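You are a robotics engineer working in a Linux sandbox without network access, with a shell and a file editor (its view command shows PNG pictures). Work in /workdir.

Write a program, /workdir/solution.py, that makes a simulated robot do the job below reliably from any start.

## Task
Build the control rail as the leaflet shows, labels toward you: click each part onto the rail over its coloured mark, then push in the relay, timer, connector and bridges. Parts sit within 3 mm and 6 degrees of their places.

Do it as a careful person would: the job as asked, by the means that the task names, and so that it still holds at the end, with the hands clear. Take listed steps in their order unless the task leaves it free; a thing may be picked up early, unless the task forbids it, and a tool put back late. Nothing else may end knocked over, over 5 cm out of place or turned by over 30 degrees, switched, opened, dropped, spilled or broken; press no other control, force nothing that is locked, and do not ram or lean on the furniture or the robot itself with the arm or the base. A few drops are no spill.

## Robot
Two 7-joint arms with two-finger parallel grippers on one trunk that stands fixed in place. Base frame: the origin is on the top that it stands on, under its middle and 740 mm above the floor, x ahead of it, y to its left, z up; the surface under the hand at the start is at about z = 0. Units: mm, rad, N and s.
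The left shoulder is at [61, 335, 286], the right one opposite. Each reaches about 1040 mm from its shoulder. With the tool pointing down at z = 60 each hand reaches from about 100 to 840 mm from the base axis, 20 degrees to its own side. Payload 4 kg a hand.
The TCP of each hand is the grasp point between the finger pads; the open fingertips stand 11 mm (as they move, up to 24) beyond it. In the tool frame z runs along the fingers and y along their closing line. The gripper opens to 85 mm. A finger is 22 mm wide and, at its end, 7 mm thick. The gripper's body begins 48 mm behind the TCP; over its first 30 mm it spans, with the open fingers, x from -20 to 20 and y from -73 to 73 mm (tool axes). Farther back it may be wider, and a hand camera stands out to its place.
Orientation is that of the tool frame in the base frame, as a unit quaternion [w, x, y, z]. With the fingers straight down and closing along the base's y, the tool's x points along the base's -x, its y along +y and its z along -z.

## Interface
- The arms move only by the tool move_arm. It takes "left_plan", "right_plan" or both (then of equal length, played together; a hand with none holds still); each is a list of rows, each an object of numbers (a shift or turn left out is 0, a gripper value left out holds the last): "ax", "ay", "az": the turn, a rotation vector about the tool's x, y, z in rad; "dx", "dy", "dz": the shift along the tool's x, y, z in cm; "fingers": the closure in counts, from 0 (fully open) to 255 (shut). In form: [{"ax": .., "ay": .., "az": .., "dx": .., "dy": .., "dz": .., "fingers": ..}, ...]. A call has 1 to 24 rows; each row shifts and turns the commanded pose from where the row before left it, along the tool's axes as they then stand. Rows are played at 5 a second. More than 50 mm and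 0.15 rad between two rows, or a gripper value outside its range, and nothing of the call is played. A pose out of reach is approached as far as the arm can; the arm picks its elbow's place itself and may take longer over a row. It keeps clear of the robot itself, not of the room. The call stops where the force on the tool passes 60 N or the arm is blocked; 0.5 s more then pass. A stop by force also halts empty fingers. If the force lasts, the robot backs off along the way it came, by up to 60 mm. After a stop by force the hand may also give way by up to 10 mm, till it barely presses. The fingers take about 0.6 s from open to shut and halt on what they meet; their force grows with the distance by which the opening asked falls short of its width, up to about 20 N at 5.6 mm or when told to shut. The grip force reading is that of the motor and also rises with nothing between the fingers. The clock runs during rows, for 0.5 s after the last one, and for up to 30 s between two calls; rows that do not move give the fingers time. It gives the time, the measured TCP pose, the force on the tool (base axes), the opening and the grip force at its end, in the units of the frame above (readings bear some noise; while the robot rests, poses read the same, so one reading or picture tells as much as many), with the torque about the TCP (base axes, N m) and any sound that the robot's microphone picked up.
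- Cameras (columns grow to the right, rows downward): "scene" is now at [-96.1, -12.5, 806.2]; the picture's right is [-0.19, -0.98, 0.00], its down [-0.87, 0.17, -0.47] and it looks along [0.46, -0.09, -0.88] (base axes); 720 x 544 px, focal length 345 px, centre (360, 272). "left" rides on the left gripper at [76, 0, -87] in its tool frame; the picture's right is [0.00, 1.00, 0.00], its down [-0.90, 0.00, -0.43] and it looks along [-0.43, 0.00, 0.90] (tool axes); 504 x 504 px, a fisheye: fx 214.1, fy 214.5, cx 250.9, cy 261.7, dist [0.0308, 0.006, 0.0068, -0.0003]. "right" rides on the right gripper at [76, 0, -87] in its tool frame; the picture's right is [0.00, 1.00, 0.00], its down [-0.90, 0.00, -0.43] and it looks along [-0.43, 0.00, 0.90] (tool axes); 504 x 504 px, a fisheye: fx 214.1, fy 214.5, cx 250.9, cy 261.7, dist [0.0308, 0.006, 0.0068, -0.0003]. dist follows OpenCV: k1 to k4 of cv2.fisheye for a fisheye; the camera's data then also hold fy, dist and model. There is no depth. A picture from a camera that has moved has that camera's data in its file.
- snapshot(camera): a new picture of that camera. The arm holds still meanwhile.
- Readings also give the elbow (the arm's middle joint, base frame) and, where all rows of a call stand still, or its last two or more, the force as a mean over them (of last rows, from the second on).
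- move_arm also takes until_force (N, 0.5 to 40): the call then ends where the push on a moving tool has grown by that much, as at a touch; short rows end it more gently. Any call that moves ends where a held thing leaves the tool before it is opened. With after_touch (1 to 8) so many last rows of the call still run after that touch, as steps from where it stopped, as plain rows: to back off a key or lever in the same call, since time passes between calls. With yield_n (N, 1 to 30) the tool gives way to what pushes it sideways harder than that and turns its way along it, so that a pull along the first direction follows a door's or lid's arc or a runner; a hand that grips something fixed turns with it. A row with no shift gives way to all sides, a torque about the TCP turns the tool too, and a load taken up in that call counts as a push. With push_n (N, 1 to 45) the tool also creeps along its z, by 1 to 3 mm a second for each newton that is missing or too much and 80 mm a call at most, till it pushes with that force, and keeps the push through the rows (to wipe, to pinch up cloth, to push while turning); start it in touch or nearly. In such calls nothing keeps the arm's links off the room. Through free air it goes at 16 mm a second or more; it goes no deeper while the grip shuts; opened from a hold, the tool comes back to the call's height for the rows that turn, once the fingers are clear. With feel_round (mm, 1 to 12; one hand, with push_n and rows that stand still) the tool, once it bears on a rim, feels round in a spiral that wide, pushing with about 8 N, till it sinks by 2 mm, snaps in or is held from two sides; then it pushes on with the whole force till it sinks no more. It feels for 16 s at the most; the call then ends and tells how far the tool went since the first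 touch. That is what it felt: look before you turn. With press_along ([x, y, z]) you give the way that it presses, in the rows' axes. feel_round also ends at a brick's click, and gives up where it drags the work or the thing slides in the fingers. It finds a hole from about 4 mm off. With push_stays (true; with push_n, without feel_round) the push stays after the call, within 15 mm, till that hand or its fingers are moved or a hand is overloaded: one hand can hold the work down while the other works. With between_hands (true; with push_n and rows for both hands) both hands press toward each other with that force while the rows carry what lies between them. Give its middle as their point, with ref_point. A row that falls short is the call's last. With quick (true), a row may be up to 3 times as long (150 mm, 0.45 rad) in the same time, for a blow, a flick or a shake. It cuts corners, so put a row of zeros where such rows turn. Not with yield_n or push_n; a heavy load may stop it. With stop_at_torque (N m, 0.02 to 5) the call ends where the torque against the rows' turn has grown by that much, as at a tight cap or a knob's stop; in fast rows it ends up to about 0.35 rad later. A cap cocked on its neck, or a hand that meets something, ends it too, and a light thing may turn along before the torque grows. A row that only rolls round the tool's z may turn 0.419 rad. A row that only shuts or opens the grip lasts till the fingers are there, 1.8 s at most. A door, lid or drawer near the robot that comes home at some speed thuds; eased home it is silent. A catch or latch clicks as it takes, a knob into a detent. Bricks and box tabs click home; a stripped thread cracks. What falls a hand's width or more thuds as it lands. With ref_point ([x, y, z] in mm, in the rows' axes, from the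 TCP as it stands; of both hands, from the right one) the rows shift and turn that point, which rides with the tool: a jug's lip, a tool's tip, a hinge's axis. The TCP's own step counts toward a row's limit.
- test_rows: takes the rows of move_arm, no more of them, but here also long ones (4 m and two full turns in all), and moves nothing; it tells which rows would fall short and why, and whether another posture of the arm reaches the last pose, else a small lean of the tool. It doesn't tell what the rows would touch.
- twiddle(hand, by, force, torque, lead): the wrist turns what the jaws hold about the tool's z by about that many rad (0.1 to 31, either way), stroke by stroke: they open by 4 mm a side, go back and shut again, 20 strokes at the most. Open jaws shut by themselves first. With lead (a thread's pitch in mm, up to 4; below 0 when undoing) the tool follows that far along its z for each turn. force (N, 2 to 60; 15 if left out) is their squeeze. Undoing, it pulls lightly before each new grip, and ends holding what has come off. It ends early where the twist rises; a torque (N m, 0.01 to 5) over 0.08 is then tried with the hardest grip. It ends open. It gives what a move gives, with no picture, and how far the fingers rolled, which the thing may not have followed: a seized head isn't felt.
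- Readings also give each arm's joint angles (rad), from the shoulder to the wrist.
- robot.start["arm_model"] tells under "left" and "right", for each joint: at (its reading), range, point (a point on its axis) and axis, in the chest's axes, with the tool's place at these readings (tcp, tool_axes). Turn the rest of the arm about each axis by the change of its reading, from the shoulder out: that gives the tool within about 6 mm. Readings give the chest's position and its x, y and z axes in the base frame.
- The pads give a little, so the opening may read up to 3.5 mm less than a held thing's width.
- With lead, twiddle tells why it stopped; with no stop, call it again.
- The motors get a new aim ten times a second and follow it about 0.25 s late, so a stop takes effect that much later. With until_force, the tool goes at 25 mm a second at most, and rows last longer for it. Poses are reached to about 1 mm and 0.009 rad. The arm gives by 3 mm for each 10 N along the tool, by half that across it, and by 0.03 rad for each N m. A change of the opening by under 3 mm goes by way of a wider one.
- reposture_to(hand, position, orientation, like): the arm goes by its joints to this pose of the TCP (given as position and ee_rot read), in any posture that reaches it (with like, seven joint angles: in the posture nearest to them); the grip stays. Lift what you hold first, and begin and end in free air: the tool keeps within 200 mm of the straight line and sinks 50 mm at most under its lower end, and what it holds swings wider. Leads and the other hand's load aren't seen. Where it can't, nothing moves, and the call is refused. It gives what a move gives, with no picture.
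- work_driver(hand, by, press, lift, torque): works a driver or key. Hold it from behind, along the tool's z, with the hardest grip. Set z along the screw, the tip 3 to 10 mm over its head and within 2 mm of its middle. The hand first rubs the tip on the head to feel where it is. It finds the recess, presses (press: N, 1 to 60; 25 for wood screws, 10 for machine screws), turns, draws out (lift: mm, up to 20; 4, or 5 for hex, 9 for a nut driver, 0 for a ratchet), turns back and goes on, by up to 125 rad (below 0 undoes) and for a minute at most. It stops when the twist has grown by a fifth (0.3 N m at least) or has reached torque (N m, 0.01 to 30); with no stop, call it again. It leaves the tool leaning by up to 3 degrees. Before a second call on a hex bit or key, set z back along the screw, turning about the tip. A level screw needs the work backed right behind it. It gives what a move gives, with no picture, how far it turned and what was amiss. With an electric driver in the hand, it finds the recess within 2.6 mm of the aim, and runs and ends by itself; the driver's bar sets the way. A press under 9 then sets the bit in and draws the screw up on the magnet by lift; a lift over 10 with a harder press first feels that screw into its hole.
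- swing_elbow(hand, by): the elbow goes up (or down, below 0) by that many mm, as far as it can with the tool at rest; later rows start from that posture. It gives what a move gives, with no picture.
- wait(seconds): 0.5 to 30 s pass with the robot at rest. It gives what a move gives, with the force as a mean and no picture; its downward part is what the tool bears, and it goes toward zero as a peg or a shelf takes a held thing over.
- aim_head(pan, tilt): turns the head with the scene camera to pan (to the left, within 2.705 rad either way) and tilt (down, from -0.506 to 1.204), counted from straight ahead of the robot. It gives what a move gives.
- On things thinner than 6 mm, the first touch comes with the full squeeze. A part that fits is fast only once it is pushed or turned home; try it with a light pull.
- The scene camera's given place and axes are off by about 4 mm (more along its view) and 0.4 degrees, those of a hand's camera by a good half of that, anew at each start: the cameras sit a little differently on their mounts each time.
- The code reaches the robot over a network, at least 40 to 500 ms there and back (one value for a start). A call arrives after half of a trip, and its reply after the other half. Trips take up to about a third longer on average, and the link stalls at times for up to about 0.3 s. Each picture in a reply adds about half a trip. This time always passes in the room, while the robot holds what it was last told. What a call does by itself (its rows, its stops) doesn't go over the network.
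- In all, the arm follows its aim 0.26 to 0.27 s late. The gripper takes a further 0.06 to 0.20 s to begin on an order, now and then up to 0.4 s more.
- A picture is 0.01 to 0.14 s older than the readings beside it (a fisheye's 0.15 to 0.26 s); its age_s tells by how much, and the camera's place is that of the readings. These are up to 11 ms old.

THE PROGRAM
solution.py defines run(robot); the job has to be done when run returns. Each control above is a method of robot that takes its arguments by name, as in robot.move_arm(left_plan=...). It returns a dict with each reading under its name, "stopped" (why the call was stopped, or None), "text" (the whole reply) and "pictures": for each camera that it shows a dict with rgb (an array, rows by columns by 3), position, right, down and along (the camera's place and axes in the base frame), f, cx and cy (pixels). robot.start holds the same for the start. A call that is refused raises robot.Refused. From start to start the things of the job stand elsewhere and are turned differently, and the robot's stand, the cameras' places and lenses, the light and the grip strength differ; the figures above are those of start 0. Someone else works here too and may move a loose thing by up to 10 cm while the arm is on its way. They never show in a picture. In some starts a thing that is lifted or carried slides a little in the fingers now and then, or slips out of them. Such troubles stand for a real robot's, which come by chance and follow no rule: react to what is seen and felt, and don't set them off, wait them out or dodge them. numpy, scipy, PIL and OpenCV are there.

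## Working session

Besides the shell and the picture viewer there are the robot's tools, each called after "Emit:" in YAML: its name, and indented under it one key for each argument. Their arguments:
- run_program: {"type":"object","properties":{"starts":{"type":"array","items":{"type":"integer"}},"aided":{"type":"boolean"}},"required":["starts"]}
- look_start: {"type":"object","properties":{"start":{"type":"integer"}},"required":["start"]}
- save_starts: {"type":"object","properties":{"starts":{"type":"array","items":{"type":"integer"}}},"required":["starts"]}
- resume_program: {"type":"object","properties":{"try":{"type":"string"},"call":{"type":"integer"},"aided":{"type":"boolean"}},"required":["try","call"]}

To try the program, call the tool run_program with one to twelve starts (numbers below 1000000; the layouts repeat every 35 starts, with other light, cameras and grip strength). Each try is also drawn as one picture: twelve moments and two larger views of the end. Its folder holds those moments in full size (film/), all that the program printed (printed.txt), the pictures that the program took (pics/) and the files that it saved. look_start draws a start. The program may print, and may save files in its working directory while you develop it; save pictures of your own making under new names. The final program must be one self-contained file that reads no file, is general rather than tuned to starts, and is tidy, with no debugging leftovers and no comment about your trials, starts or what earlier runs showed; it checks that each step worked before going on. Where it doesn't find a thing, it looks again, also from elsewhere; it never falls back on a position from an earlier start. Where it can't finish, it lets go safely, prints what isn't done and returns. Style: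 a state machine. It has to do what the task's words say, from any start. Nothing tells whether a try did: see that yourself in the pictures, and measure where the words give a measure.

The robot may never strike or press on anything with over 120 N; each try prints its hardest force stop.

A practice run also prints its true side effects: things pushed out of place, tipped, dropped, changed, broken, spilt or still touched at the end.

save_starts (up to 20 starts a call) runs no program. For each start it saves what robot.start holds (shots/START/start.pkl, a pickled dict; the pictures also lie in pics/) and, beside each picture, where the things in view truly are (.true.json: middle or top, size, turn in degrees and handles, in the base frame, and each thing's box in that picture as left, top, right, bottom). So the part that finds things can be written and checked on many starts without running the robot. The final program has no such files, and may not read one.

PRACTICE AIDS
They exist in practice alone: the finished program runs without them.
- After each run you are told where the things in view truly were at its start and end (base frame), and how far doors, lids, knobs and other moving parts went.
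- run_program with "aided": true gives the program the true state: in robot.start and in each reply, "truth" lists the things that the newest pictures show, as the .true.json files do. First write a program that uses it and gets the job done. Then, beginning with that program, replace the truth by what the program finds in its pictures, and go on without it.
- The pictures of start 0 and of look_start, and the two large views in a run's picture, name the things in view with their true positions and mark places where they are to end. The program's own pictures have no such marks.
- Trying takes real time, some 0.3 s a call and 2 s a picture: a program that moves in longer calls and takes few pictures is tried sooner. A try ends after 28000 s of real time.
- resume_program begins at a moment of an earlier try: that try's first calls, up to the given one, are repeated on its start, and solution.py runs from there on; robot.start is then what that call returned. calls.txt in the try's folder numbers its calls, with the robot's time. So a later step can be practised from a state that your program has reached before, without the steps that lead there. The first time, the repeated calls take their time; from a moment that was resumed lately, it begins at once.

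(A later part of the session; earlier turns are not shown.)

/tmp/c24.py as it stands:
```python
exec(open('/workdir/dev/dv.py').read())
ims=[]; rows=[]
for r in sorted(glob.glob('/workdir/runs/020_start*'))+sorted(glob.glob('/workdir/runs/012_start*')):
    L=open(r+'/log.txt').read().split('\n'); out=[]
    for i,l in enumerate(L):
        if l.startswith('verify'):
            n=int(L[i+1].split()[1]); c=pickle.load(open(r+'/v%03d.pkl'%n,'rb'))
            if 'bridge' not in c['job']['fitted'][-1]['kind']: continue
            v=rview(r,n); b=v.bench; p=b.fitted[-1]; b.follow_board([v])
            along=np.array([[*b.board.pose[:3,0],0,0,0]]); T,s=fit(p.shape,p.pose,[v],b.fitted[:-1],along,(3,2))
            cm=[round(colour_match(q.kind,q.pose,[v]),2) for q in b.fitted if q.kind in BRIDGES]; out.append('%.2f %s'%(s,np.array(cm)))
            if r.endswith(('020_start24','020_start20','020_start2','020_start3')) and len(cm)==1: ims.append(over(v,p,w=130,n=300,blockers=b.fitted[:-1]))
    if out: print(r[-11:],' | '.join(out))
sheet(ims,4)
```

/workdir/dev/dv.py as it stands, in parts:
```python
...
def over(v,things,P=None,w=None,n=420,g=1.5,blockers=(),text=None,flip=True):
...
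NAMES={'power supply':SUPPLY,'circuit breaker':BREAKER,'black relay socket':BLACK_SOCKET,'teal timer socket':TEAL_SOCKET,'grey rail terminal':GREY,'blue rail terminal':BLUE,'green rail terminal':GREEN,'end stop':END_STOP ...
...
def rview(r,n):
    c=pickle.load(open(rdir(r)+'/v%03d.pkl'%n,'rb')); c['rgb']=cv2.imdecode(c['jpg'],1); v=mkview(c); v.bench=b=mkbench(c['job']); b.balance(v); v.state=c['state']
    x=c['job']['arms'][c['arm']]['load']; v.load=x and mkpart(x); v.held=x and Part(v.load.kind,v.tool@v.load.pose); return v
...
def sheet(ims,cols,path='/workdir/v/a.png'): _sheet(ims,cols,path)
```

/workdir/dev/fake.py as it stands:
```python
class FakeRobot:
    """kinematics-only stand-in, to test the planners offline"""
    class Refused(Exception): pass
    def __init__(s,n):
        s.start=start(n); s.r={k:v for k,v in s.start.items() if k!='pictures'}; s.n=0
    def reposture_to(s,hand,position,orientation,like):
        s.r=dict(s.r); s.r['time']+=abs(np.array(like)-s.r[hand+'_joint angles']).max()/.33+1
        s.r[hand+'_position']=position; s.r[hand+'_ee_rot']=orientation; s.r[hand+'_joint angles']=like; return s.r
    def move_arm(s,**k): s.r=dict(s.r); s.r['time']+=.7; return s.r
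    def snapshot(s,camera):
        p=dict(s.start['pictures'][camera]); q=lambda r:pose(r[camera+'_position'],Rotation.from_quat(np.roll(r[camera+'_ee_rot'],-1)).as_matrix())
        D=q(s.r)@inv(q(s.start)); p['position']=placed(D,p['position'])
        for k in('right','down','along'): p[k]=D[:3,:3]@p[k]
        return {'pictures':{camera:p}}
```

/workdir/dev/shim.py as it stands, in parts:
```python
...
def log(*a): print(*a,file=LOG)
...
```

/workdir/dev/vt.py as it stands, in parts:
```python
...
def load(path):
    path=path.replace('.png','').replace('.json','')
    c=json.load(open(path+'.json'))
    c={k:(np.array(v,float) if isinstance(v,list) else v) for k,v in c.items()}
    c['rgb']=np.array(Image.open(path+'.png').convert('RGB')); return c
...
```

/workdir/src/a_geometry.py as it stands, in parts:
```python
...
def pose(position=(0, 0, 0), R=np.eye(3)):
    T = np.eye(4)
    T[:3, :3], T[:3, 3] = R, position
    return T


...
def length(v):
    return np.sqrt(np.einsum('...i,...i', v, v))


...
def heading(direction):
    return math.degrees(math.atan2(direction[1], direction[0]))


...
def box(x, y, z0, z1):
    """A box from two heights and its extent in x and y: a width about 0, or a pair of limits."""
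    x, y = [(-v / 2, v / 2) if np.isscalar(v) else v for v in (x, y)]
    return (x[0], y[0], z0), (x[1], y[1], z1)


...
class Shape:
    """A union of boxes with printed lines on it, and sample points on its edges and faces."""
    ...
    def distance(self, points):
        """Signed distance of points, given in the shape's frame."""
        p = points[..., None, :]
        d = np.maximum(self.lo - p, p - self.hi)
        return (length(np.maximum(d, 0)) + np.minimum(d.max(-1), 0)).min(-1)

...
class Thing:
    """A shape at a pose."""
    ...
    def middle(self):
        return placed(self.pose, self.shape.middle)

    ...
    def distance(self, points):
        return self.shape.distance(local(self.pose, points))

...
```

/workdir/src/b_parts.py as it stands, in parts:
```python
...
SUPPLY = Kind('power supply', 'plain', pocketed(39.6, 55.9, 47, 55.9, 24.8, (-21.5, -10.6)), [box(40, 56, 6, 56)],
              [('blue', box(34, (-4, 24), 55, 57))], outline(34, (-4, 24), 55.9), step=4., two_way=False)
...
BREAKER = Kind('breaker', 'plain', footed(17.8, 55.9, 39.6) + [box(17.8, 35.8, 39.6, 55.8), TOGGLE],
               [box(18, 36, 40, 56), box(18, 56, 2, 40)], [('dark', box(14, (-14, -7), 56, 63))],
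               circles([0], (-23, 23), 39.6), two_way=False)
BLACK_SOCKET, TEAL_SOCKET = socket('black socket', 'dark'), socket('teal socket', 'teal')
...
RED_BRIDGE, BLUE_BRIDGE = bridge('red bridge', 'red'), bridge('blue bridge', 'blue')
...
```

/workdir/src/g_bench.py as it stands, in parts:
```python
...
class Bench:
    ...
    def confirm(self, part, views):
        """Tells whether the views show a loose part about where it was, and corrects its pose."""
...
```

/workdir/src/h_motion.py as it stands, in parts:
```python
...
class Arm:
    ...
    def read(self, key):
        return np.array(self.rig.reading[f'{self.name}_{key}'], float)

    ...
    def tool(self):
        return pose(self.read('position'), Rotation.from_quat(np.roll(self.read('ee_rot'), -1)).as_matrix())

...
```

View /workdir/v/a.png

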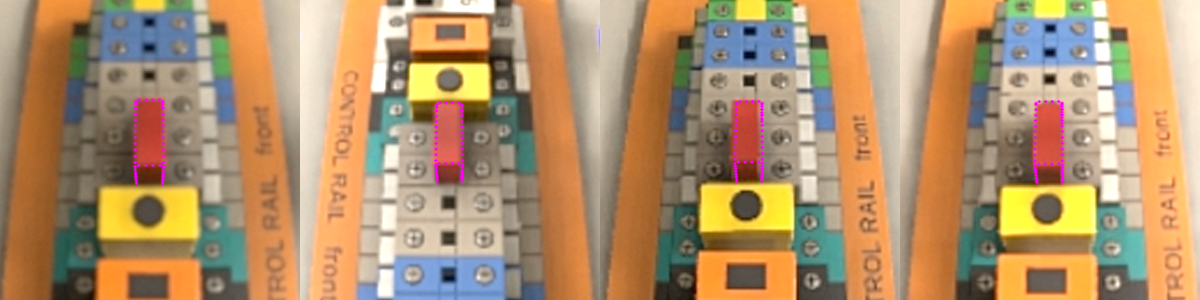

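```bash
cd /workdir; sed -i 's/T,s=fit(p.shape,p.pose,\[v\],b.fitted\[:-1\],along,(3,2))/T,s=fit(p.shape,p.pose,[v],b.fitted[:-1],ON_PLANE,(3,2)); U=raised(p.pose,9); _,s2=fit(p.shape,U,[v],b.fitted[:-1],ON_PLANE,(3,2))/; s/out.append(.*))$/out.append("%.2f d%.1f up%.2f"%(s,length((T-p.pose)[:3,3]),s2))/' /tmp/c24.py; python /tmp/c24.py; for x in "2 176 181" "2 199 204" "2 244 249" "27 115 120" "27 163 168" "10 169 175"; do set -- $x; echo "-- $1"; dev/L 020_start$1 $2 $3 140 | grep -v "1x\[0.0 0.0 0.0\] \[\|view\|^[a-z]"; done
```

```text
020_start10 0.65 d0.5 up0.50 | 0.67 d0.6 up0.56 | 0.52 d0.6 up0.49
/020_start2 0.61 d0.2 up0.42 | 0.57 d0.2 up0.48 | 0.49 d0.4 up0.41
020_start20 0.63 d0.4 up0.54 | 0.63 d0.3 up0.52 | 0.56 d0.5 up0.40
020_start21 0.61 d0.7 up0.48 | 0.64 d0.3 up0.60 | 0.61 d0.4 up0.51
020_start23 0.66 d0.7 up0.48 | 0.65 d0.8 up0.55 | 0.60 d0.6 up0.49
020_start24 0.64 d1.3 up0.52
020_start25 0.62 d0.2 up0.47 | 0.62 d1.0 up0.53 | 0.59 d0.8 up0.43
020_start27 0.61 d0.2 up0.43 | 0.59 d0.4 up0.47 | 0.56 d0.6 up0.49
/020_start3 0.59 d0.6 up0.37 | 0.61 d0.5 up0.57 | 0.57 d0.5 up0.38
020_start30 0.64 d0.8 up0.44 | 0.63 d0.8 up0.52 | 0.58 d0.9 up0.50
020_start31 0.61 d0.6 up0.42 | 0.61 d0.4 up0.58 | 0.54 d0.3 up0.44
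/020_start5 0.60 d0.8 up0.43 | 0.68 d0.7 up0.49 | 0.59 d0.8 up0.54
/012_start1 0.64 d0.3 up0.46 | 0.61 d0.7 up0.54 | 0.59 d0.3 up0.50
012_start11 0.67 d0.6 up0.47 | 0.62 d0.1 up0.52 | 0.56 d0.2 up0.52
012_start15 0.61 d1.0 up0.45 | 0.60 d0.5 up0.48 | 0.57 d0.3 up0.44
012_start17 0.64 d0.4 up0.45 | 0.64 d1.1 up0.53 | 0.62 d0.9 up0.55
/012_start4 0.60 d0.4 up0.43 | 0.62 d0.3 up0.45 | 0.51 d0.3 up0.47
/012_start7 0.65 d0.4 up0.45 | 0.61 d0.7 up0.53 | 0.55 d0.3 up0.46
/012_start9 0.61 d0.2 up0.53 | 0.62 d0.5 up0.50 | 0.57 d1.3 up0.48
-- 2
 176 355s repo l [416. -81.3 113.1] F [ 0.2 1.5 -0.3] g 85.2 0.1 
 PICK [421. -99. 28.] up 91 left set_down tip [ 7.1 -9. 46.1] w 16 85 lean 16 cost 13.2 seen 0.69 176
 179 358s l 2x[-10.8 -0.3 34.5] f0 {'uf': 8} [416.9 -81.6 77. ] F [-0.5 -0.2 0.4] g 85.2 0.0 
 180 360s l 5x[-3.7 -0.0 12.8] {'uf': 6} [418.3 -82.3 67.4] F [ 0.6 -0.3 2.8] g 85.2 0.1 stopped in row 5 (left hand): the force on the tool
SETBACK the left hand did not get to [417. -82. 64.]: stopped in row 5 (left hand): the force on the tool changed by as much as was asked; t
 181 361s l 4x[6.1 -0.0 -21.1] [417.2 -81.6 89.8] F [-0.4 0. -1. ] g 85.2 0.0 
-- 2
 200 404s r 2x[-9.8 0.3 34.9] f0 {'uf': 8} [416.6 -80.3 75.9] F [ 0.9 0.2 -0.1] g 85.3 0.1 
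 201 405s r 1x[-0.5 -0.8 -0.8] [417.8 -80.2 77.5] F [-0.2 0.7 -1.2] g 85.3 0.0 
 202 407s r 5x[-3.3 -0.4 11.7] {'uf': 6} [418.6 -81.6 67. ] F [ 0.4 -0.5 4.8] g 85.3 0.4 
 203 408s r 5x[-3.2 0.6 13.4] {'uf': 6} [419.5 -82.1 66.4] F [-0.3 -0.4 1.9] g 85.3 0.5 stopped in row 3 (right hand): the force on the tool
SETBACK the right hand did not get to [418. -81. 53.]: stopped in row 3 (right hand): the force on the tool changed by as much as was asked;
 204 409s r 4x[6.1 -0.0 -21.1] [418.1 -82. 88.1] F [ 0.4 0.4 -0.2] g 85.3 0.0 
-- 2
 244 501s r 1x[0.8 -0.4 3.4] [ 408.5 -378.4 66. ] F [-0.4 -0.2 -0.5] g 51.3 0.1 
 245 503s r 1x[0.0 0.0 0.0] f255 [ 408.4 -378.5 66.1] F [-0.1 0.2 0.3] g 36.2 42.2 
 HELD breaker grasp v 50 across 0.1 rot 0.1 slip 0.2/-1.0 sup 0.51 true [ 0. 0.5 -0.9] tilt 0
 247 504s r 4x[0.0 0.0 -22.0] [ 408.9 -378.4 87.4] F [0.6 0.5 0.3] g 25.3 0.1 
 248 506s r 5x[0.0 0.0 -77.8] [ 409.9 -378. 99.5] F [-0.3 -0.2 0.1] g 0.2 32.8 stopped in row 2 (right hand): the held thing left the tool; 
SETBACK the right hand was stopped on its way up: stopped in row 2 (right hand): the held thing left the tool; the commanded pose is now the
 249 506s r 1x[0.0 0.0 0.0] f255 [ 409.1 -378. 98.4] F [-0.3 0.2 0.4] g 0.2 32.4 
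-- 27
 PICK [470. -26. 22.] up 91 left set_down tip [ 5.4 -0. 32.1] w 56 71 lean 46 cost 5.9 seen 0.67 171
 117 300s l 2x[-35.5 0.8 33.1] f42 {'uf': 8} [467.5 -44.1 68. ] F [ 0.4 0.1 -0.5] g 71.3 0.0 
 118 302s l 5x[-8.6 -0.4 8.5] {'uf': 6} [466.1 -42.9 55.6] F [-0.8 0.3 -0.3] g 71.3 0.1 
 119 303s l 4x[-9.2 1.2 7.6] {'uf': 6} [467.6 -44.3 52.4] F [-0.8 -0.1 -0.5] g 71.3 0.0 stopped in row 4 (left hand): the force on the tool 
SETBACK the left hand did not get to [468. -44. 44.]: stopped in row 4 (left hand): the force on the tool changed by as much as was asked; t
 120 305s l 4x[15.8 0.0 -15.3] [466.5 -43.9 74.2] F [-0.5 -0.2 0.2] g 71.3 0.1 
-- 27
 164 410s r 2x[-34.2 0.2 33.6] f42 {'uf': 8} [467.7 -43.5 69. ] F [-0.7 0.4 -1.1] g 70.6 0.0 
 165 411s r 1x[-0.2 -0.8 0.9] [467. -42.4 68.6] F [ 0.2 -0.4 0.6] g 70.6 0.1 
 166 413s r 5x[-9.0 -0.1 8.5] {'uf': 6} [466.4 -42.8 55.8] F [ 0.5 0.3 -0.3] g 70.6 0.1 
 167 415s r 5x[-8.6 0.7 8.4] {'uf': 6} [466.8 -41.5 45.9] F [0.5 0.2 0.4] g 70.6 0.0 stopped in row 5 (right hand): the force on the tool ch
SETBACK the right hand did not get to [468. -43. 44.]: stopped in row 5 (right hand): the force on the tool changed by as much as was asked;
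 168 417s r 4x[15.8 0.0 -15.3] [466.5 -41.9 68.4] F [ 0. 0.2 -0.3] g 70.6 0.0 
-- 10
 169 332s r 3x[32.8 -0.9 57.3] f42 {'uf': 8} [ 498.5 -368.4 46.7] F [ 0. -0.3 -0.3] g 71.2 0.0 
 170 333s r 1x[-1.4 -0.2 -0.5] [ 497.7 -368.5 48.4] F [-0.6 1.1 0.1] g 71.2 0.0 
 171 334s r 3x[4.2 -0.2 7.7] {'uf': 6} [ 496.8 -367.2 40.1] F [0.6 0.2 0.4] g 71.2 0.0 
 172 336s r 4x[5.0 1.1 7.9] {'uf': 6} [ 496.5 -367.9 30.2] F [ 0.2 -0.6 0.4] g 71.2 0.1 
 173 336s r 1x[1.8 0.3 1.7] [ 497.1 -367.8 28. ] F [-0.7 -0.8 -0.4] g 71.2 0.1 
 174 338s r 1x[0.0 0.0 0.0] f255 [ 497.8 -367.9 27.9] F [-0.1 0.7 1. ] g 0.0 18.9 
SETBACK the fingers closed to 0 mm on the black socket
 175 339s r 1x[0.0 0.0 0.0] f219 [ 497.8 -367.9 27.9] F [ 0.2 -0.8 0. ] g 12.0 0.1 
```

```bash
cd /workdir; cat >> dev/dv.py <<'E'
def view_at(r,call):
    r='/workdir/runs/'+r; best=None; n=0
    for l in open(r+'/log.txt'):
        w=l.split()
        if w and w[0].isdigit(): n=int(w[0])
        if n>call: break
        if w and w[0]=='view': best=int(w[1])
    return rview(r,best)
def show_pick(r,call,kind,w=200,n=400):
    v=view_at(r,call); b=v.bench; ray=v.tool[:3,3]+v.tool[:3,2]*70
    p=min([q for q in b.loose if q.kind is kind],key=lambda q:length(q.middle-ray)); m0=p.middle.copy(); ok=b.confirm(p,[v])
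    t=min([t for t in v.truth if NAMES.get(t['name']) is kind] or [None],key=lambda t:t and length(np.array(t['centre'])-p.middle))
    print(r,call,ok,m0.round(1),p.middle.round(1),'axes z',p.pose[2,:3].round(2),'%.2f'%p.support,t and (t['centre'],t['tilt'],t['yaw']))
    return over(v,[p]+[x for x in b.trays+b.loose if x is not p and x.distance(p.middle[None])[0]<50],w=w,n=n)
E
cat > /tmp/s.py <<'E'
exec(open('/workdir/dev/dv.py').read())
sheet([show_pick('020_start2',179,BREAKER),show_pick('020_start27',117,SUPPLY),show_pick('020_start10',169,BLACK_SOCKET),show_pick('020_start30',940,BLUE_BRIDGE,110),show_pick('020_start30',979,BLUE_BRIDGE,110),show_pick('020_start31',757,RED_BRIDGE,110)],3)
E
python /tmp/s.py
```

```text
020_start2 179 True [419.9 -98.7  27.9] [420.5 -98.6  27.9] axes z [ 0.52  0.85 -0.01] 0.69 ([420.0, -98.0, 29.0], 90, 179.0)
020_start27 117 True [469.5 -24.5  21.7] [470.1 -25.5  21.7] axes z [ 1.   -0.04 -0.02] 0.67 ([470.0, -24.0, 20.0], 90, -162.0)
020_start10 169 True [ 490.5 -368.8   10.9] [ 489.9 -368.5   10.9] axes z [-1.  0.  0.] 0.69 ([491.0, -369.0, 11.0], 90, -177.0)
020_start30 940 True [139.7 284.7   4.2] [139.8 284.9   4.2] axes z [0. 1. 0.] 0.57 ([139.0, 284.0, 5.0], 90, -177.0)
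020_start30 979 True [140.7 277.5   4.2] [140.6 276.8   4.2] axes z [0. 1. 0.] 0.61 ([141.0, 277.0, 5.0], 90, -179.0)
020_start31 757 True [158.4 180.6   4.2] [158.9 181.    4.2] axes z [0. 1. 0.] 0.58 ([159.0, 181.0, 5.0], 90, -70.0)
```

View /workdir/v/a.png

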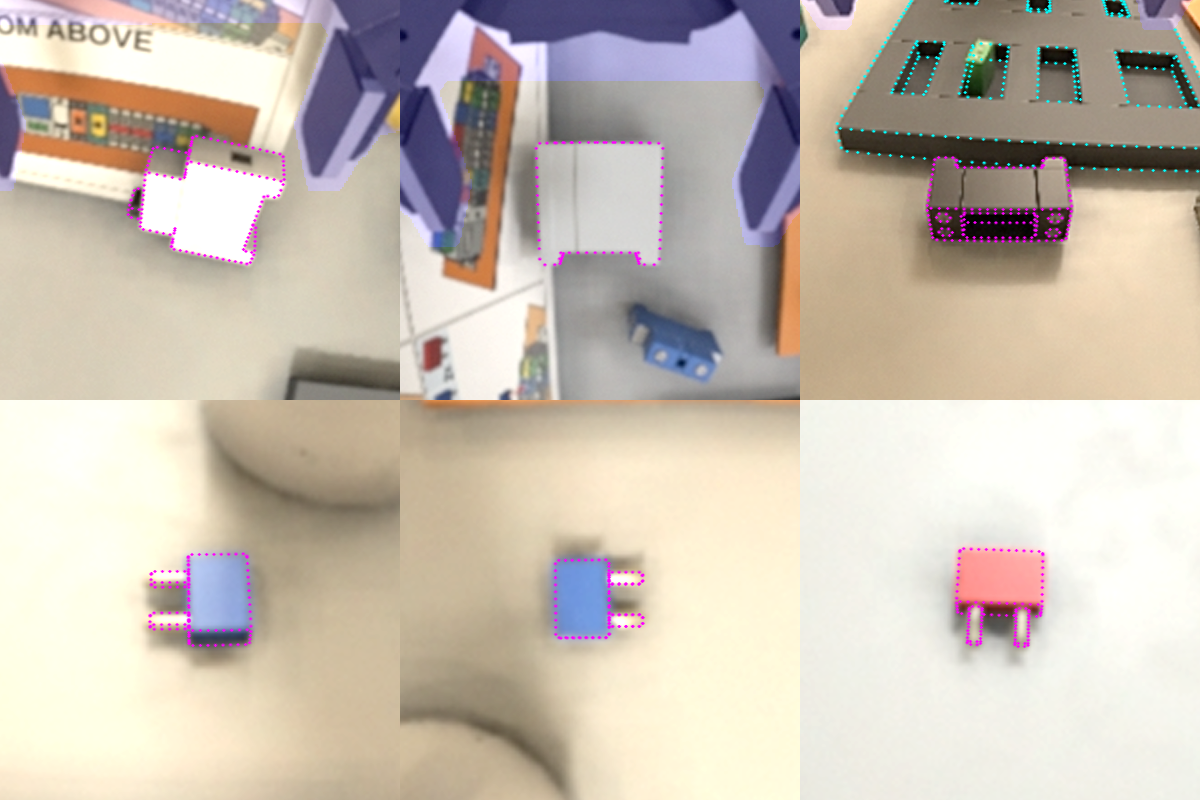

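```bash
cd /workdir; for x in "10 167 169" "30 938 946" "30 977 984" "31 755 762" "30 563 570"; do set -- $x; echo "-- $1"; dev/L 020_start$1 $2 $3 140 | grep -v "1x\[0.0 0.0 0.0\] \[\|view\|^[a-z]"; done; cat src/f_room.py | sed -n 60,119p
```

```text
-- 10
 PICK [ 490. -369. 11.] up 90 right set_down tip [ 0.4 -0. 11.3] w 56 71 lean 30 cost 6.4 seen 0.69 199
 169 332s r 3x[32.8 -0.9 57.3] f42 {'uf': 8} [ 498.5 -368.4 46.7] F [ 0. -0.3 -0.3] g 71.2 0.0 
-- 30
 PICK [140. 285. 4.] up 90 right set_down tip [ 5.9 1. 13.5] w 27 42 lean 15 cost 8.4 seen 0.57 129
 940 1509s r 3x[18.6 0.0 69.8] f129 {'uf': 8} [140. 283.9 39. ] F [-1. 0.3 0.2] g 41.8 0.0 
 941 1510s r 3x[2.0 -0.4 7.3] {'uf': 6} [140.2 283.9 31.9] F [ 0. -0.2 -1. ] g 41.8 0.1 
 942 1511s r 1x[0.8 -0.4 3.4] [139.2 283.2 29. ] F [-0.6 0.5 -0.8] g 41.8 0.1 
 943 1512s r 1x[0.7 -0.8 0.2] [140.4 285.1 29. ] F [-0.4 0.5 -0.6] g 41.8 0.1 
 944 1513s r 1x[-0.1 0.4 0.4] [140.4 285.1 29.1] F [ 0.5 -0.4 0.5] g 41.8 0.0 
 945 1514s r 1x[-0.1 0.4 0.3] [140. 284.6 28.1] F [-0.6 0.6 0.7] g 41.8 0.0 
 946 1515s r 1x[0.0 0.0 0.0] f255 [140.2 285.1 30.2] F [0.6 0.9 2.4] g 16.4 37.4 
SETBACK the fingers closed to 16 mm on the blue bridge
-- 30
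 978 1583s r 3x[-36.7 -1.1 63.7] f129 {'uf': 8} [147.8 275. 39.8] F [-0.1 -0.4 -1.3] g 41.7 0.0 
 979 1584s r 4x[-4.0 1.1 8.2] {'uf': 6} [146.7 277.3 32.2] F [-0.6 0.3 0.5] g 41.7 0.1 
 980 1585s r 1x[-2.7 -1.2 3.7] [146.6 277. 29.2] F [-3.1 -0.1 3.7] g 41.7 0.2 
 981 1586s r 1x[-1.0 -0.7 0.8] [146.2 276.8 29.1] F [-3.1 1. 4.3] g 41.7 0.2 
 982 1587s r 1x[-0.9 -0.4 0.4] [146.4 275.8 28.2] F [-3.2 2.3 5.1] g 41.7 0.0 
 983 1588s r 1x[-0.4 0.1 0.0] [146.7 276.1 27.8] F [-2.9 0. 6.7] g 41.7 0.0 
 984 1589s r 1x[0.0 0.0 0.0] f255 [146.4 275.4 27.5] F [-3.2 0.1 5.6] g 0.0 30.5 
SETBACK the fingers closed to 0 mm on the blue bridge
-- 31
 756 1330s repo r [165. 182.9 109.9] F [-0.4 0.4 -0.4] g 85.2 0.0 
 PICK [159. 181. 4.] up 90 right hand_over tip [-0. -2.5 7. ] w 23 38 lean 0 cost 4.6 seen 0.58 130
 759 1335s r 3x[0.6 -0.3 71.5] f141 {'uf': 8} [164.7 183.7 38.3] F [0.2 0.1 1.1] g 37.4 0.0 
 760 1337s r 4x[0.7 0.5 9.3] {'uf': 6} [166.6 183.5 29.4] F [ 0.4 -0.2 0. ] g 37.4 0.1 
 761 1338s r 1x[-1.0 -0.3 3.4] [164.9 183.7 25.8] F [-0.8 -0.6 0.8] g 37.4 0.0 
 762 1339s r 1x[0.0 0.0 0.0] f255 [165.4 183.6 26. ] F [ 0.4 -0.7 0.3] g 0.0 22.8 
SETBACK the fingers closed to 0 mm on the red bridge
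-- 30
 564 924s l 2x[-0.5 0.4 36.6] f102 {'uf': 8} [477.2 518.4 73. ] F [ 0.9 -0.3 0.6] g 51.1 0.0 
 565 926s l 5x[0.5 0.9 13.8] {'uf': 6} [477.1 516.2 59.5] F [0.2 0.7 0.1] g 51.1 0.1 
 566 927s l 1x[-0.9 -0.7 3.3] [476.7 517.7 56.2] F [-0.8 0.8 0.3] g 51.1 0.0 
 567 928s l 1x[0.0 0.0 0.0] f255 [476.7 517.7 56. ] F [-0.7 -0.3 0. ] g 35.9 38.2 
 HELD green terminal grasp v 82 across 0.0 rot -0.1 slip 0.1/-1.0 sup 0.54 true [-0.2 0.2 -0.1] tilt 0
 569 930s l 4x[0.1 -0.0 -22.0] [477.3 517.2 78.2] F [-0.5 0.7 -0.7] g 35.9 37.7 
 570 932s l 5x[0.3 -0.0 -76.9] [477.3 515.9 156.7] F [-0.4 0.5 0.3] g 0.0 29.3 
SETBACK the green terminal has slipped from the grip

def find_trays(view, board):
    """The poses of the two dark trays."""
    xs, ys = np.arange(-100, 700, 4.), np.arange(board[1, 3] - 620, board[1, 3] + 620, 4.)
    colours, _ = seen_from_above(view, xs, ys, TRAY_TOP)
    bright = colours.mean(-1)
    dark = np.clip((np.median(bright) - bright - .15) / .2, 0, 1).astype(np.float32)
    dark *= colours[..., 0] - colours[..., 2] < np.median(colours[..., 0] - colours[..., 2]) + .1
    response = 1.6 * cv2.blur(dark, (52, 54)) - .75 * cv2.blur(dark, (60, 62))
    trays = []
    for _ in range(2):
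        i, j = np.unravel_index(response.argmax(), response.shape)
        trays.append(pose((xs[i], ys[j], 0), board[:3, :3]))
        response[:, abs(ys - ys[j]) < 220] = -1
    return trays


def find_tray(shape, T, views, span, turn):
    """A tray's pose within a span and a turn of T, and its support."""
    patches = [Patch(view, T[:3, 3], 155 + span) for view in views]
    (guess, _), = sweep_shape(shape, None, rot('z', np.arange(-turn, turn + 1, 1.5)) @ T[:3, :3], placed(T, shape.middle),
                              lattice(span, 3), patches)
    return fit(shape, guess, views)


def fit_trays(rough, views):
    """The two trays, each searched for round a rough pose; their pockets tell them apart."""
    found = {(i, shape): find_tray(shape, T, best_views(views, T[:3, 3]) or views[:1], 75, 12)
             for i, T in enumerate(rough) for shape in TRAYS}
    shapes = max(TRAYS, TRAYS[::-1], key=lambda order: sum(found[key][1] for key in enumerate(order)))
    return [Thing(shape, found[i, shape][0]) for i, shape in enumerate(shapes)]


def room_bodies(table, leaflet):
    """The walls behind and beside the table, and the leaflet with its stand."""
    (x0, x1), (y0, y1) = table
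    walls = Shape([box((x1 - 5, x1 + 300), (y0 - 300, y1 + 600), -100, 2000),
                   box((x0 - 600, x1), (y0 - 300, y0 + 5), -100, 2000)], step=0)
    return [Thing(walls), Thing(Shape([box(426, (-2, 150), -80, 305)], step=0), leaflet)]


def calibrate(views, board):
    """Finds how a hand's camera sits on its mount, from views of the board. Gives that and the board's pose."""
    mount = np.eye(4)
    for span in (9, 6, 4, 2.5, 2):
        slopes, offsets, strengths = [], [], []
        for view in views:
            view.pose = view.given @ mount
            index, pixels, normals = view.edges_of(BOARD, board)
            points = placed(board, BOARD.points[index])
            shift = view.gradients(points, pixels, normals)
            R = view.pose[:3, :3]
            slopes.append(np.c_[-shift @ R, -np.radians(np.cross(points - view.eye, shift)) @ R,
                                shift[:, :2], np.radians(np.cross(points - board[:3, 3], shift))[:, 2]])
            for store, found in zip((offsets, strengths), view.steps(pixels, normals, span)):
                store.append(found)
        step, support = solve(*map(np.concatenate, (slopes, offsets, strengths)), span, np.repeat([.3, 3, .01], 3))
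        mount = mount @ nudge(step[:6])
        board = pose(board[:3, 3] + (*step[6:8], 0), rot('z', step[8]) @ board[:3, :3])
    return mount, board, support
```

```bash
cd /workdir; cat >> dev/dv.py <<'E'
def track(r,a,b,word):
    last=None
    for f in sorted(glob.glob('/workdir/runs/%s/v*.pkl'%r)):
        c=pickle.load(open(f,'rb'))
        if a<=c['call']<=b:
            x=sorted((t['centre'],t['tilt'],t['yaw']) for t in c['truth'] if word in t['name'])
            if x!=last: print(' ',r[4:],c['call'],c['state'],f[-7:-4],str(x).replace('.0',''))
            last=x
E
python - <<'E'
exec(open('/workdir/dev/dv.py').read())
track('020_start31',750,800,'red br'); track('020_start10',160,215,'black'); track('020_start30',930,1030,'blue br')
for r,c in (('020_start2',179),('020_start27',117)):
    v=view_at(r,c); L=v.bench.leaflet; print(L[:3,3],heading(L[:3,0]),L[:3,:3].round(2).tolist())
ims=[]
for r,c in (('020_start2',179),('020_start27',117),('020_start2',10),('020_start27',10)):
    v=view_at(r,c); L=view_at(r,100).bench.leaflet; ims.append(over(v,Thing(Shape([box(426,(-2,-1),0,305)],step=6),L),P=v.eye+v.pose[:3,2]*100,w=504,n=504,g=1))
sheet(ims,2)
E
grep -n "def find_leaflet" -A22 src/f_room.py
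```

```text
  start31 755 verify 110 [([159, 181, 5], 90, -70), ([467, 310, 5], 90, 175)]
  start31 769 search 112 [([191, 89, 5], 90, -71), ([467, 310, 5], 90, 175)]
  start31 788 grasp 117 [([191, 90, 5], 90, -70), ([467, 310, 5], 90, 175)]
  start31 795 hand_over 118 [([379, 21, 155], 45, 178), ([467, 310, 5], 90, 175)]
  start10 164 verify 033 [([491, -369, 11], 90, -177)]
  start10 181 search 035 [([528, -426, 11], 90, -174)]
  start10 215 approach 040 [([186, 94, 11], 90, -90)]
  start30 935 verify 127 [([139, 284, 5], 90, -177)]
  start30 954 search 129 [([141, 277, 5], 90, -179)]
  start30 991 search 136 [([105, 241, 5], 90, -180)]
[420.82  86.38   0.  ] -91.0 [[-0.02, 0.85, 0.53], [-1.0, -0.01, -0.01], [0.0, -0.53, 0.85]]
[506.21 -44.61   0.  ] -94.0 [[-0.07, 0.85, 0.53], [-1.0, -0.06, -0.04], [0.0, -0.53, 0.85]]
45:def find_leaflet(view, board, table):
46-    """The leaflet's pose, from its bright lower edge behind the board."""
47-    places = np.arange(board[0, 3] + 70, table[0, 1] - 60, 3.)
48-    along = np.arange(table[1, 0] + 50, table[1, 1] - 50, 5.)
49-    best = (-1, None)
50-    for yaw in np.arange(-15, 15.1, 1):
51-        points = grid(places, along)
52-        points[..., 0] -= math.tan(math.radians(yaw)) * (points[..., 1] - board[1, 3])
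53-        bright = np.log(sample(view.rgb, view.project(points)).mean(-1).astype(np.float32) + 4)
54-        rise = np.clip(np.maximum(bright[4:-1], bright[5:]) - bright[:-5], 0, .5) - .15
55-        response = cv2.blur(rise, (84, 1), borderType=cv2.BORDER_CONSTANT)
56-        i, j = np.unravel_index(response.argmax(), response.shape)
57-        best = max(best, (response[i, j], pose(points[i + 2, j], rot('z', yaw - 90) @ rot('x', -32))), key=lambda b: b[0])
58-    return best[1]
59-
60-
61-def find_trays(view, board):
62-    """The poses of the two dark trays."""
63-    xs, ys = np.arange(-100, 700, 4.), np.arange(board[1, 3] - 620, board[1, 3] + 620, 4.)
64-    colours, _ = seen_from_above(view, xs, ys, TRAY_TOP)
65-    bright = colours.mean(-1)
66-    dark = np.clip((np.median(bright) - bright - .15) / .2, 0, 1).astype(np.float32)
67-    dark *= colours[..., 0] - colours[..., 2] < np.median(colours[..., 0] - colours[..., 2]) + .1
```

View /workdir/v/a.png

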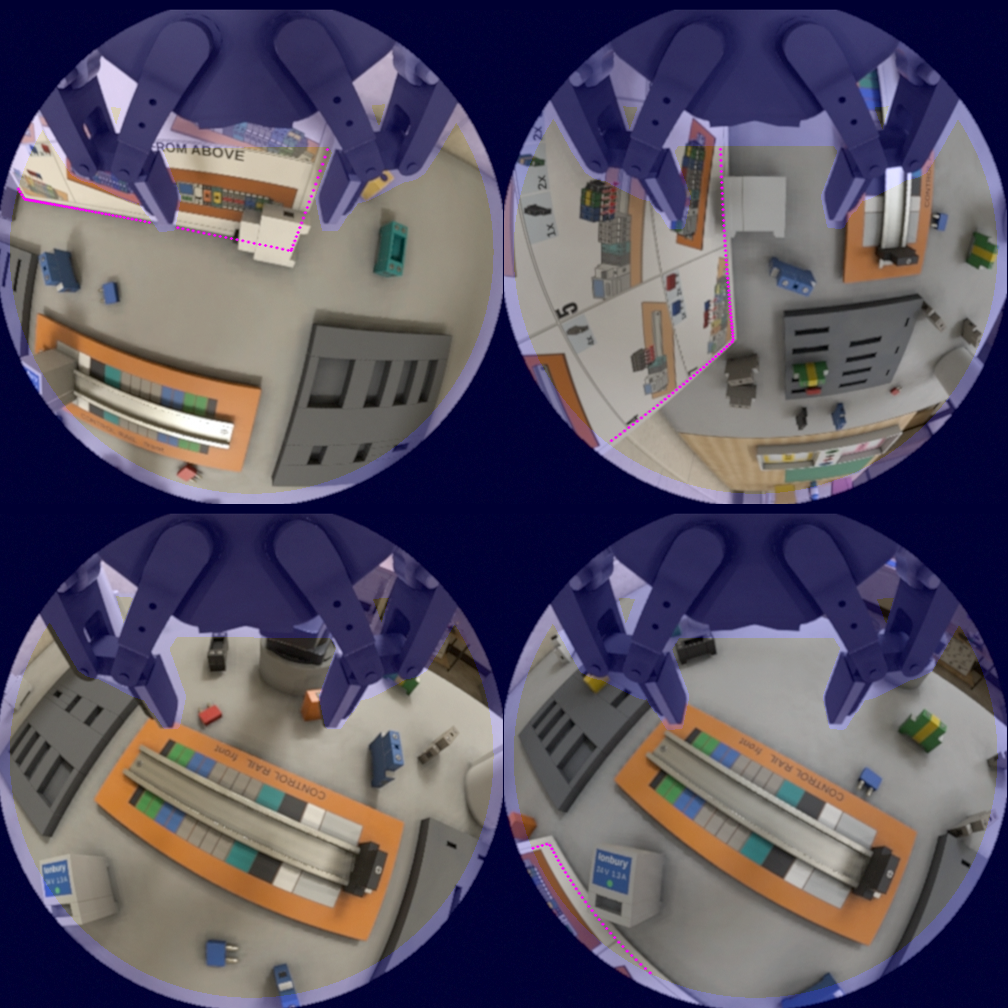

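```bash
cd /workdir; dev/L 020_start23 290 316 130 | grep -v "view"; dev/L 020_start27 760 900 130 | grep -B7 -A1 "PRESS timer" | cut -c1-100; grep -h "FIT.*socket" runs/020*/log.txt | cut -d' ' -f4- | awk '{printf "%s %s; ", $2, $7}'
```

```text
 290 500s l 3x[-0.7 0.1 2.0] [ 310.1 -173.2 82.5] F [ 0.5 -0.5 0.3] g 35.9 35.3 
 291 501s l 3x[0.0 0.0 2.0] [ 310.1 -173.3 81.3] F [-0.3 -0.1 0.3] g 35.9 35.0 
 292 502s l 3x[0.0 0.0 2.0] [ 310.1 -173.6 78.9] F [-0.9 -3.1 -0.2] g 35.9 35.0 
 293 504s l 3x[0.3 0.1 2.0] [ 310.5 -173.7 76.6] F [ 0.1 -1.3 -0.4] g 35.9 35.3 
 294 505s l 3x[-0.5 -0.0 2.0] [ 310.3 -173.5 74.6] F [-0.6 -1.6 1.2] g 35.9 35.2 
 295 506s l 3x[0.0 0.0 2.0] [ 310. -173. 73.4] F [-0.1 -2.7 0.9] g 35.9 35.0 
 296 507s l 3x[0.0 0.0 2.0] [ 310.4 -173.2 71.4] F [ 0.3 -1.4 1.1] g 35.9 35.0 
 297 508s l 3x[0.0 -0.0 2.0] [ 309.8 -173.2 70.8] F [-0.6 -0.9 2.4] g 35.9 35.1 
 298 510s l 3x[0.0 -0.0 2.0] [ 309.9 -173. 69.9] F [-2.2 -0.5 6.5] g 35.9 35.0 heard: snap
 299 511s l 1x[0.0 0.2 -3.0] [ 309.9 -172.9 69.9] F [ 0.6 -3.2 0.1] g 35.9 34.5 
 PRESS grey terminal left True snap 1 pops 0 [-0.1 -0.6 -0.1]
release grey terminal cpu 60
 300 512s l 1x[0.0 0.0 0.0] f129 [ 310.1 -172.2 69.9] F [ 0.4 -0.1 -0.1] g 42.1 0.1 heard: pop
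 301 513s l 4x[-0.2 0.0 -22.0] [ 309.8 -172.4 92.5] F [-1.6 0.4 -0.4] g 42.1 0.1 
 302 515s l 3x[-0.2 -0.0 -29.0] [ 309.4 -173.4 121.2] F [-0.7 -0.5 0.6] g 42.1 0.2 
 303 516s l 1x[0.0 0.0 0.0] f0 [ 309.4 -173.4 120.9] F [ 0. 0.1 -0.1] g 85.2 0.0 
verify grey terminal cpu 60
 FIT grey terminal tool -0.0 seen 0.0 true [-0.5 -0.6 0.4]
plan grey terminal cpu 60
reseat grey terminal cpu 60
 305 519s l 1x[0.0 0.0 0.0] f255 [ 309.4 -173.4 120.9] F [0.4 0.9 0. ] g 0.0 28.1 
 306 529s repo l [ 310.5 -179.1 122.7] F [-0.2 0.7 0.3] g 0.0 28.6 
 307 530s l 1x[0.3 0.1 15.3] {'uf': 6} [ 310.9 -178.6 108.1] F [-0.2 -1.1 -0.9] g 0.0 28.0 
 308 532s l 1x[0.1 -0.2 16.0] {'uf': 6} [ 310.2 -177.4 92.5] F [-0.1 0.1 0.6] g 0.0 28.8 
 309 535s l 17x[-0.0 0.1 20.0] {'uf': 15} [ 310.5 -178.1 83.5] F [-0.5 0.2 0.9] g 0.0 27.9 heard: snap | stopped in row 15 (left h
 310 537s l 4x[0.0 0.0 -22.0] [ 310.5 -178.1 105.6] F [1.2 0.5 0.1] g 0.0 28.6 
 311 538s l 2x[-0.1 -0.0 -17.8] [ 310.4 -177.9 124. ] F [ 0.5 -0.5 0.8] g 0.0 27.9 
 312 539s l 1x[0.0 0.0 0.0] f0 [ 310.4 -178. 123.7] F [0.4 0.1 0.1] g 85.1 0.0 
plan grey terminal cpu 60
approach grey terminal cpu 62
 313 545s repo l [363. 317.2 110.1] F [ 0.6 0.2 -0.6] g 85.1 0.1 
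 314 546s l 1x[0.0 0.0 0.0] [363.2 317. 110. ] F [ 0. -0.1 -0.1] g 85.1 0.1 
grasp grey terminal cpu 62
 PICK [360. 325. 23.] up 0 left carry tip [-8. 0. 33.] w 36 51 lean 0 cost 2.6 seen 0.47 71
 316 548s l 2x[0.0 0.4 36.3] f102 {'uf': 8} [363.1 318.2 74. ] F [-0.1 -0.3 0.3] g 51.0 0.0 
 836 1648s l 3x[0.1 0.6 2.0] [309.1 -65.9 94.8] F [0. 1.2 4.4] g 29.0 35.4 
 837 1650s l 3x[-0.0 0.0 2.0] [309.3 -66. 94.7] F [-0.2 2. 8. ] g 29.0 36.1 
 838 1652s l 3x[-0.0 0.0 2.0] [309.3 -66.1 94.3] F [-2. 1.9 14.5] g 29.0 36.0 
 839 1653s l 3x[0.2 -0.1 2.0] [309.6 -66.1 94.2] F [-2.3 2.8 17.2] g 29.0 35.0 
 840 1655s l 3x[0.4 -0.2 2.0] [309.7 -66. 94.2] F [-0.7 3.7 19.3] g 29.0 35.5 
 841 1656s l 3x[0.5 -0.0 2.0] [309.8 -66. 94.1] F [-2.4 4.9 22.8] g 29.0 35.6 
 842 1657s l 1x[0.5 -0.2 -9.1] [309.6 -65.5 94.9] F [-0.5 -1.8 4.3] g 29.0 35.3 
 PRESS timer left False snap 0 pops 0 [-0.1 -0.1 7.5]
 843 1659s l 3x[-0.0 0.0 -6.5] [309.4 -64.4 98.2] F [-0.2 0.1 0.1] g 29.0 36.1 
--
 848 1666s l 3x[-0.5 -0.1 2.0] [310. -66.6 97.9] F [-0.5 3.2 1.2] g 29.0 35.5 
 849 1667s l 3x[-0.0 0.0 2.0] [310.3 -66.5 96.3] F [-0.1 3.7 1.7] g 29.0 35.7 
 850 1669s l 3x[-0.4 -0.4 2.0] [309.6 -66.6 95.1] F [0.6 3.2 2.2] g 29.0 35.7 
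 851 1670s l 3x[-0.0 -0.0 2.0] [309.6 -66.7 95. ] F [-0.6 6. 5.8] g 29.0 35.8 
 852 1672s l 3x[0.4 -0.0 2.0] [309.7 -66.6 94.9] F [-1.2 5.7 10.1] g 29.0 35.7 
 853 1674s l 3x[0.3 -0.1 2.0] [309.7 -66.6 94.8] F [-1.2 7.4 13.3] g 29.0 35.3 
 854 1675s l 1x[0.5 -0.1 -5.3] [309.4 -66.5 95. ] F [1.9 4.7 4. ] g 29.0 35.5 
 PRESS timer left False snap 0 pops 0 [-0.6 -0.3 7.6]
 855 1676s l 3x[0.0 0.1 -6.4] [308.6 -66.5 98.9] F [ 0.4 1.4 -0.8] g 29.0 36.0 
--
 862 1686s l 3x[0.2 -0.4 2.0] [309.5 -64.1 93.9] F [-2.1 1. 0.1] g 29.0 35.5 
 863 1688s l 3x[-0.0 -0.0 2.0] [309.5 -64.1 93.1] F [-1.5 2. 2.7] g 29.0 36.2 
 864 1689s l 3x[-0.0 0.0 2.0] [309.6 -64.3 92.3] F [-1.5 2.6 5. ] g 29.0 35.6 
 865 1691s l 3x[-0.0 0.0 2.0] [309.7 -64.2 91.3] F [-2.1 3.3 6.1] g 29.0 35.4 
 866 1692s l 3x[0.3 -0.2 2.0] [309.5 -64. 88.4] F [-2.2 0.6 6.1] g 29.0 35.4 heard: snap
 867 1694s l 3x[-0.0 0.0 2.0] [309.7 -64.2 87. ] F [-2. 2.1 7.9] g 29.0 36.2 
 868 1695s l 1x[0.2 -0.2 -3.1] [309.7 -63.8 87. ] F [-0.7 -1.1 0.2] g 29.0 35.9 
 PRESS timer left True snap 1 pops 0 [-0.3 0. -0.4]
release timer cpu 118
black -0.7; teal -0.1; black 0.6; teal 0.1; black -0.3; teal -0.6; black 0.2; teal -0.1; black 1.4; teal 0.8; black 0.2; teal 0.0; black -0.2; teal -0.4; black -0.3; teal 0.7; black 0.5; teal -0.0; black -0.3; teal -0.7; black -0.1; teal -0.4; black -0.8; teal -0.7; 
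```

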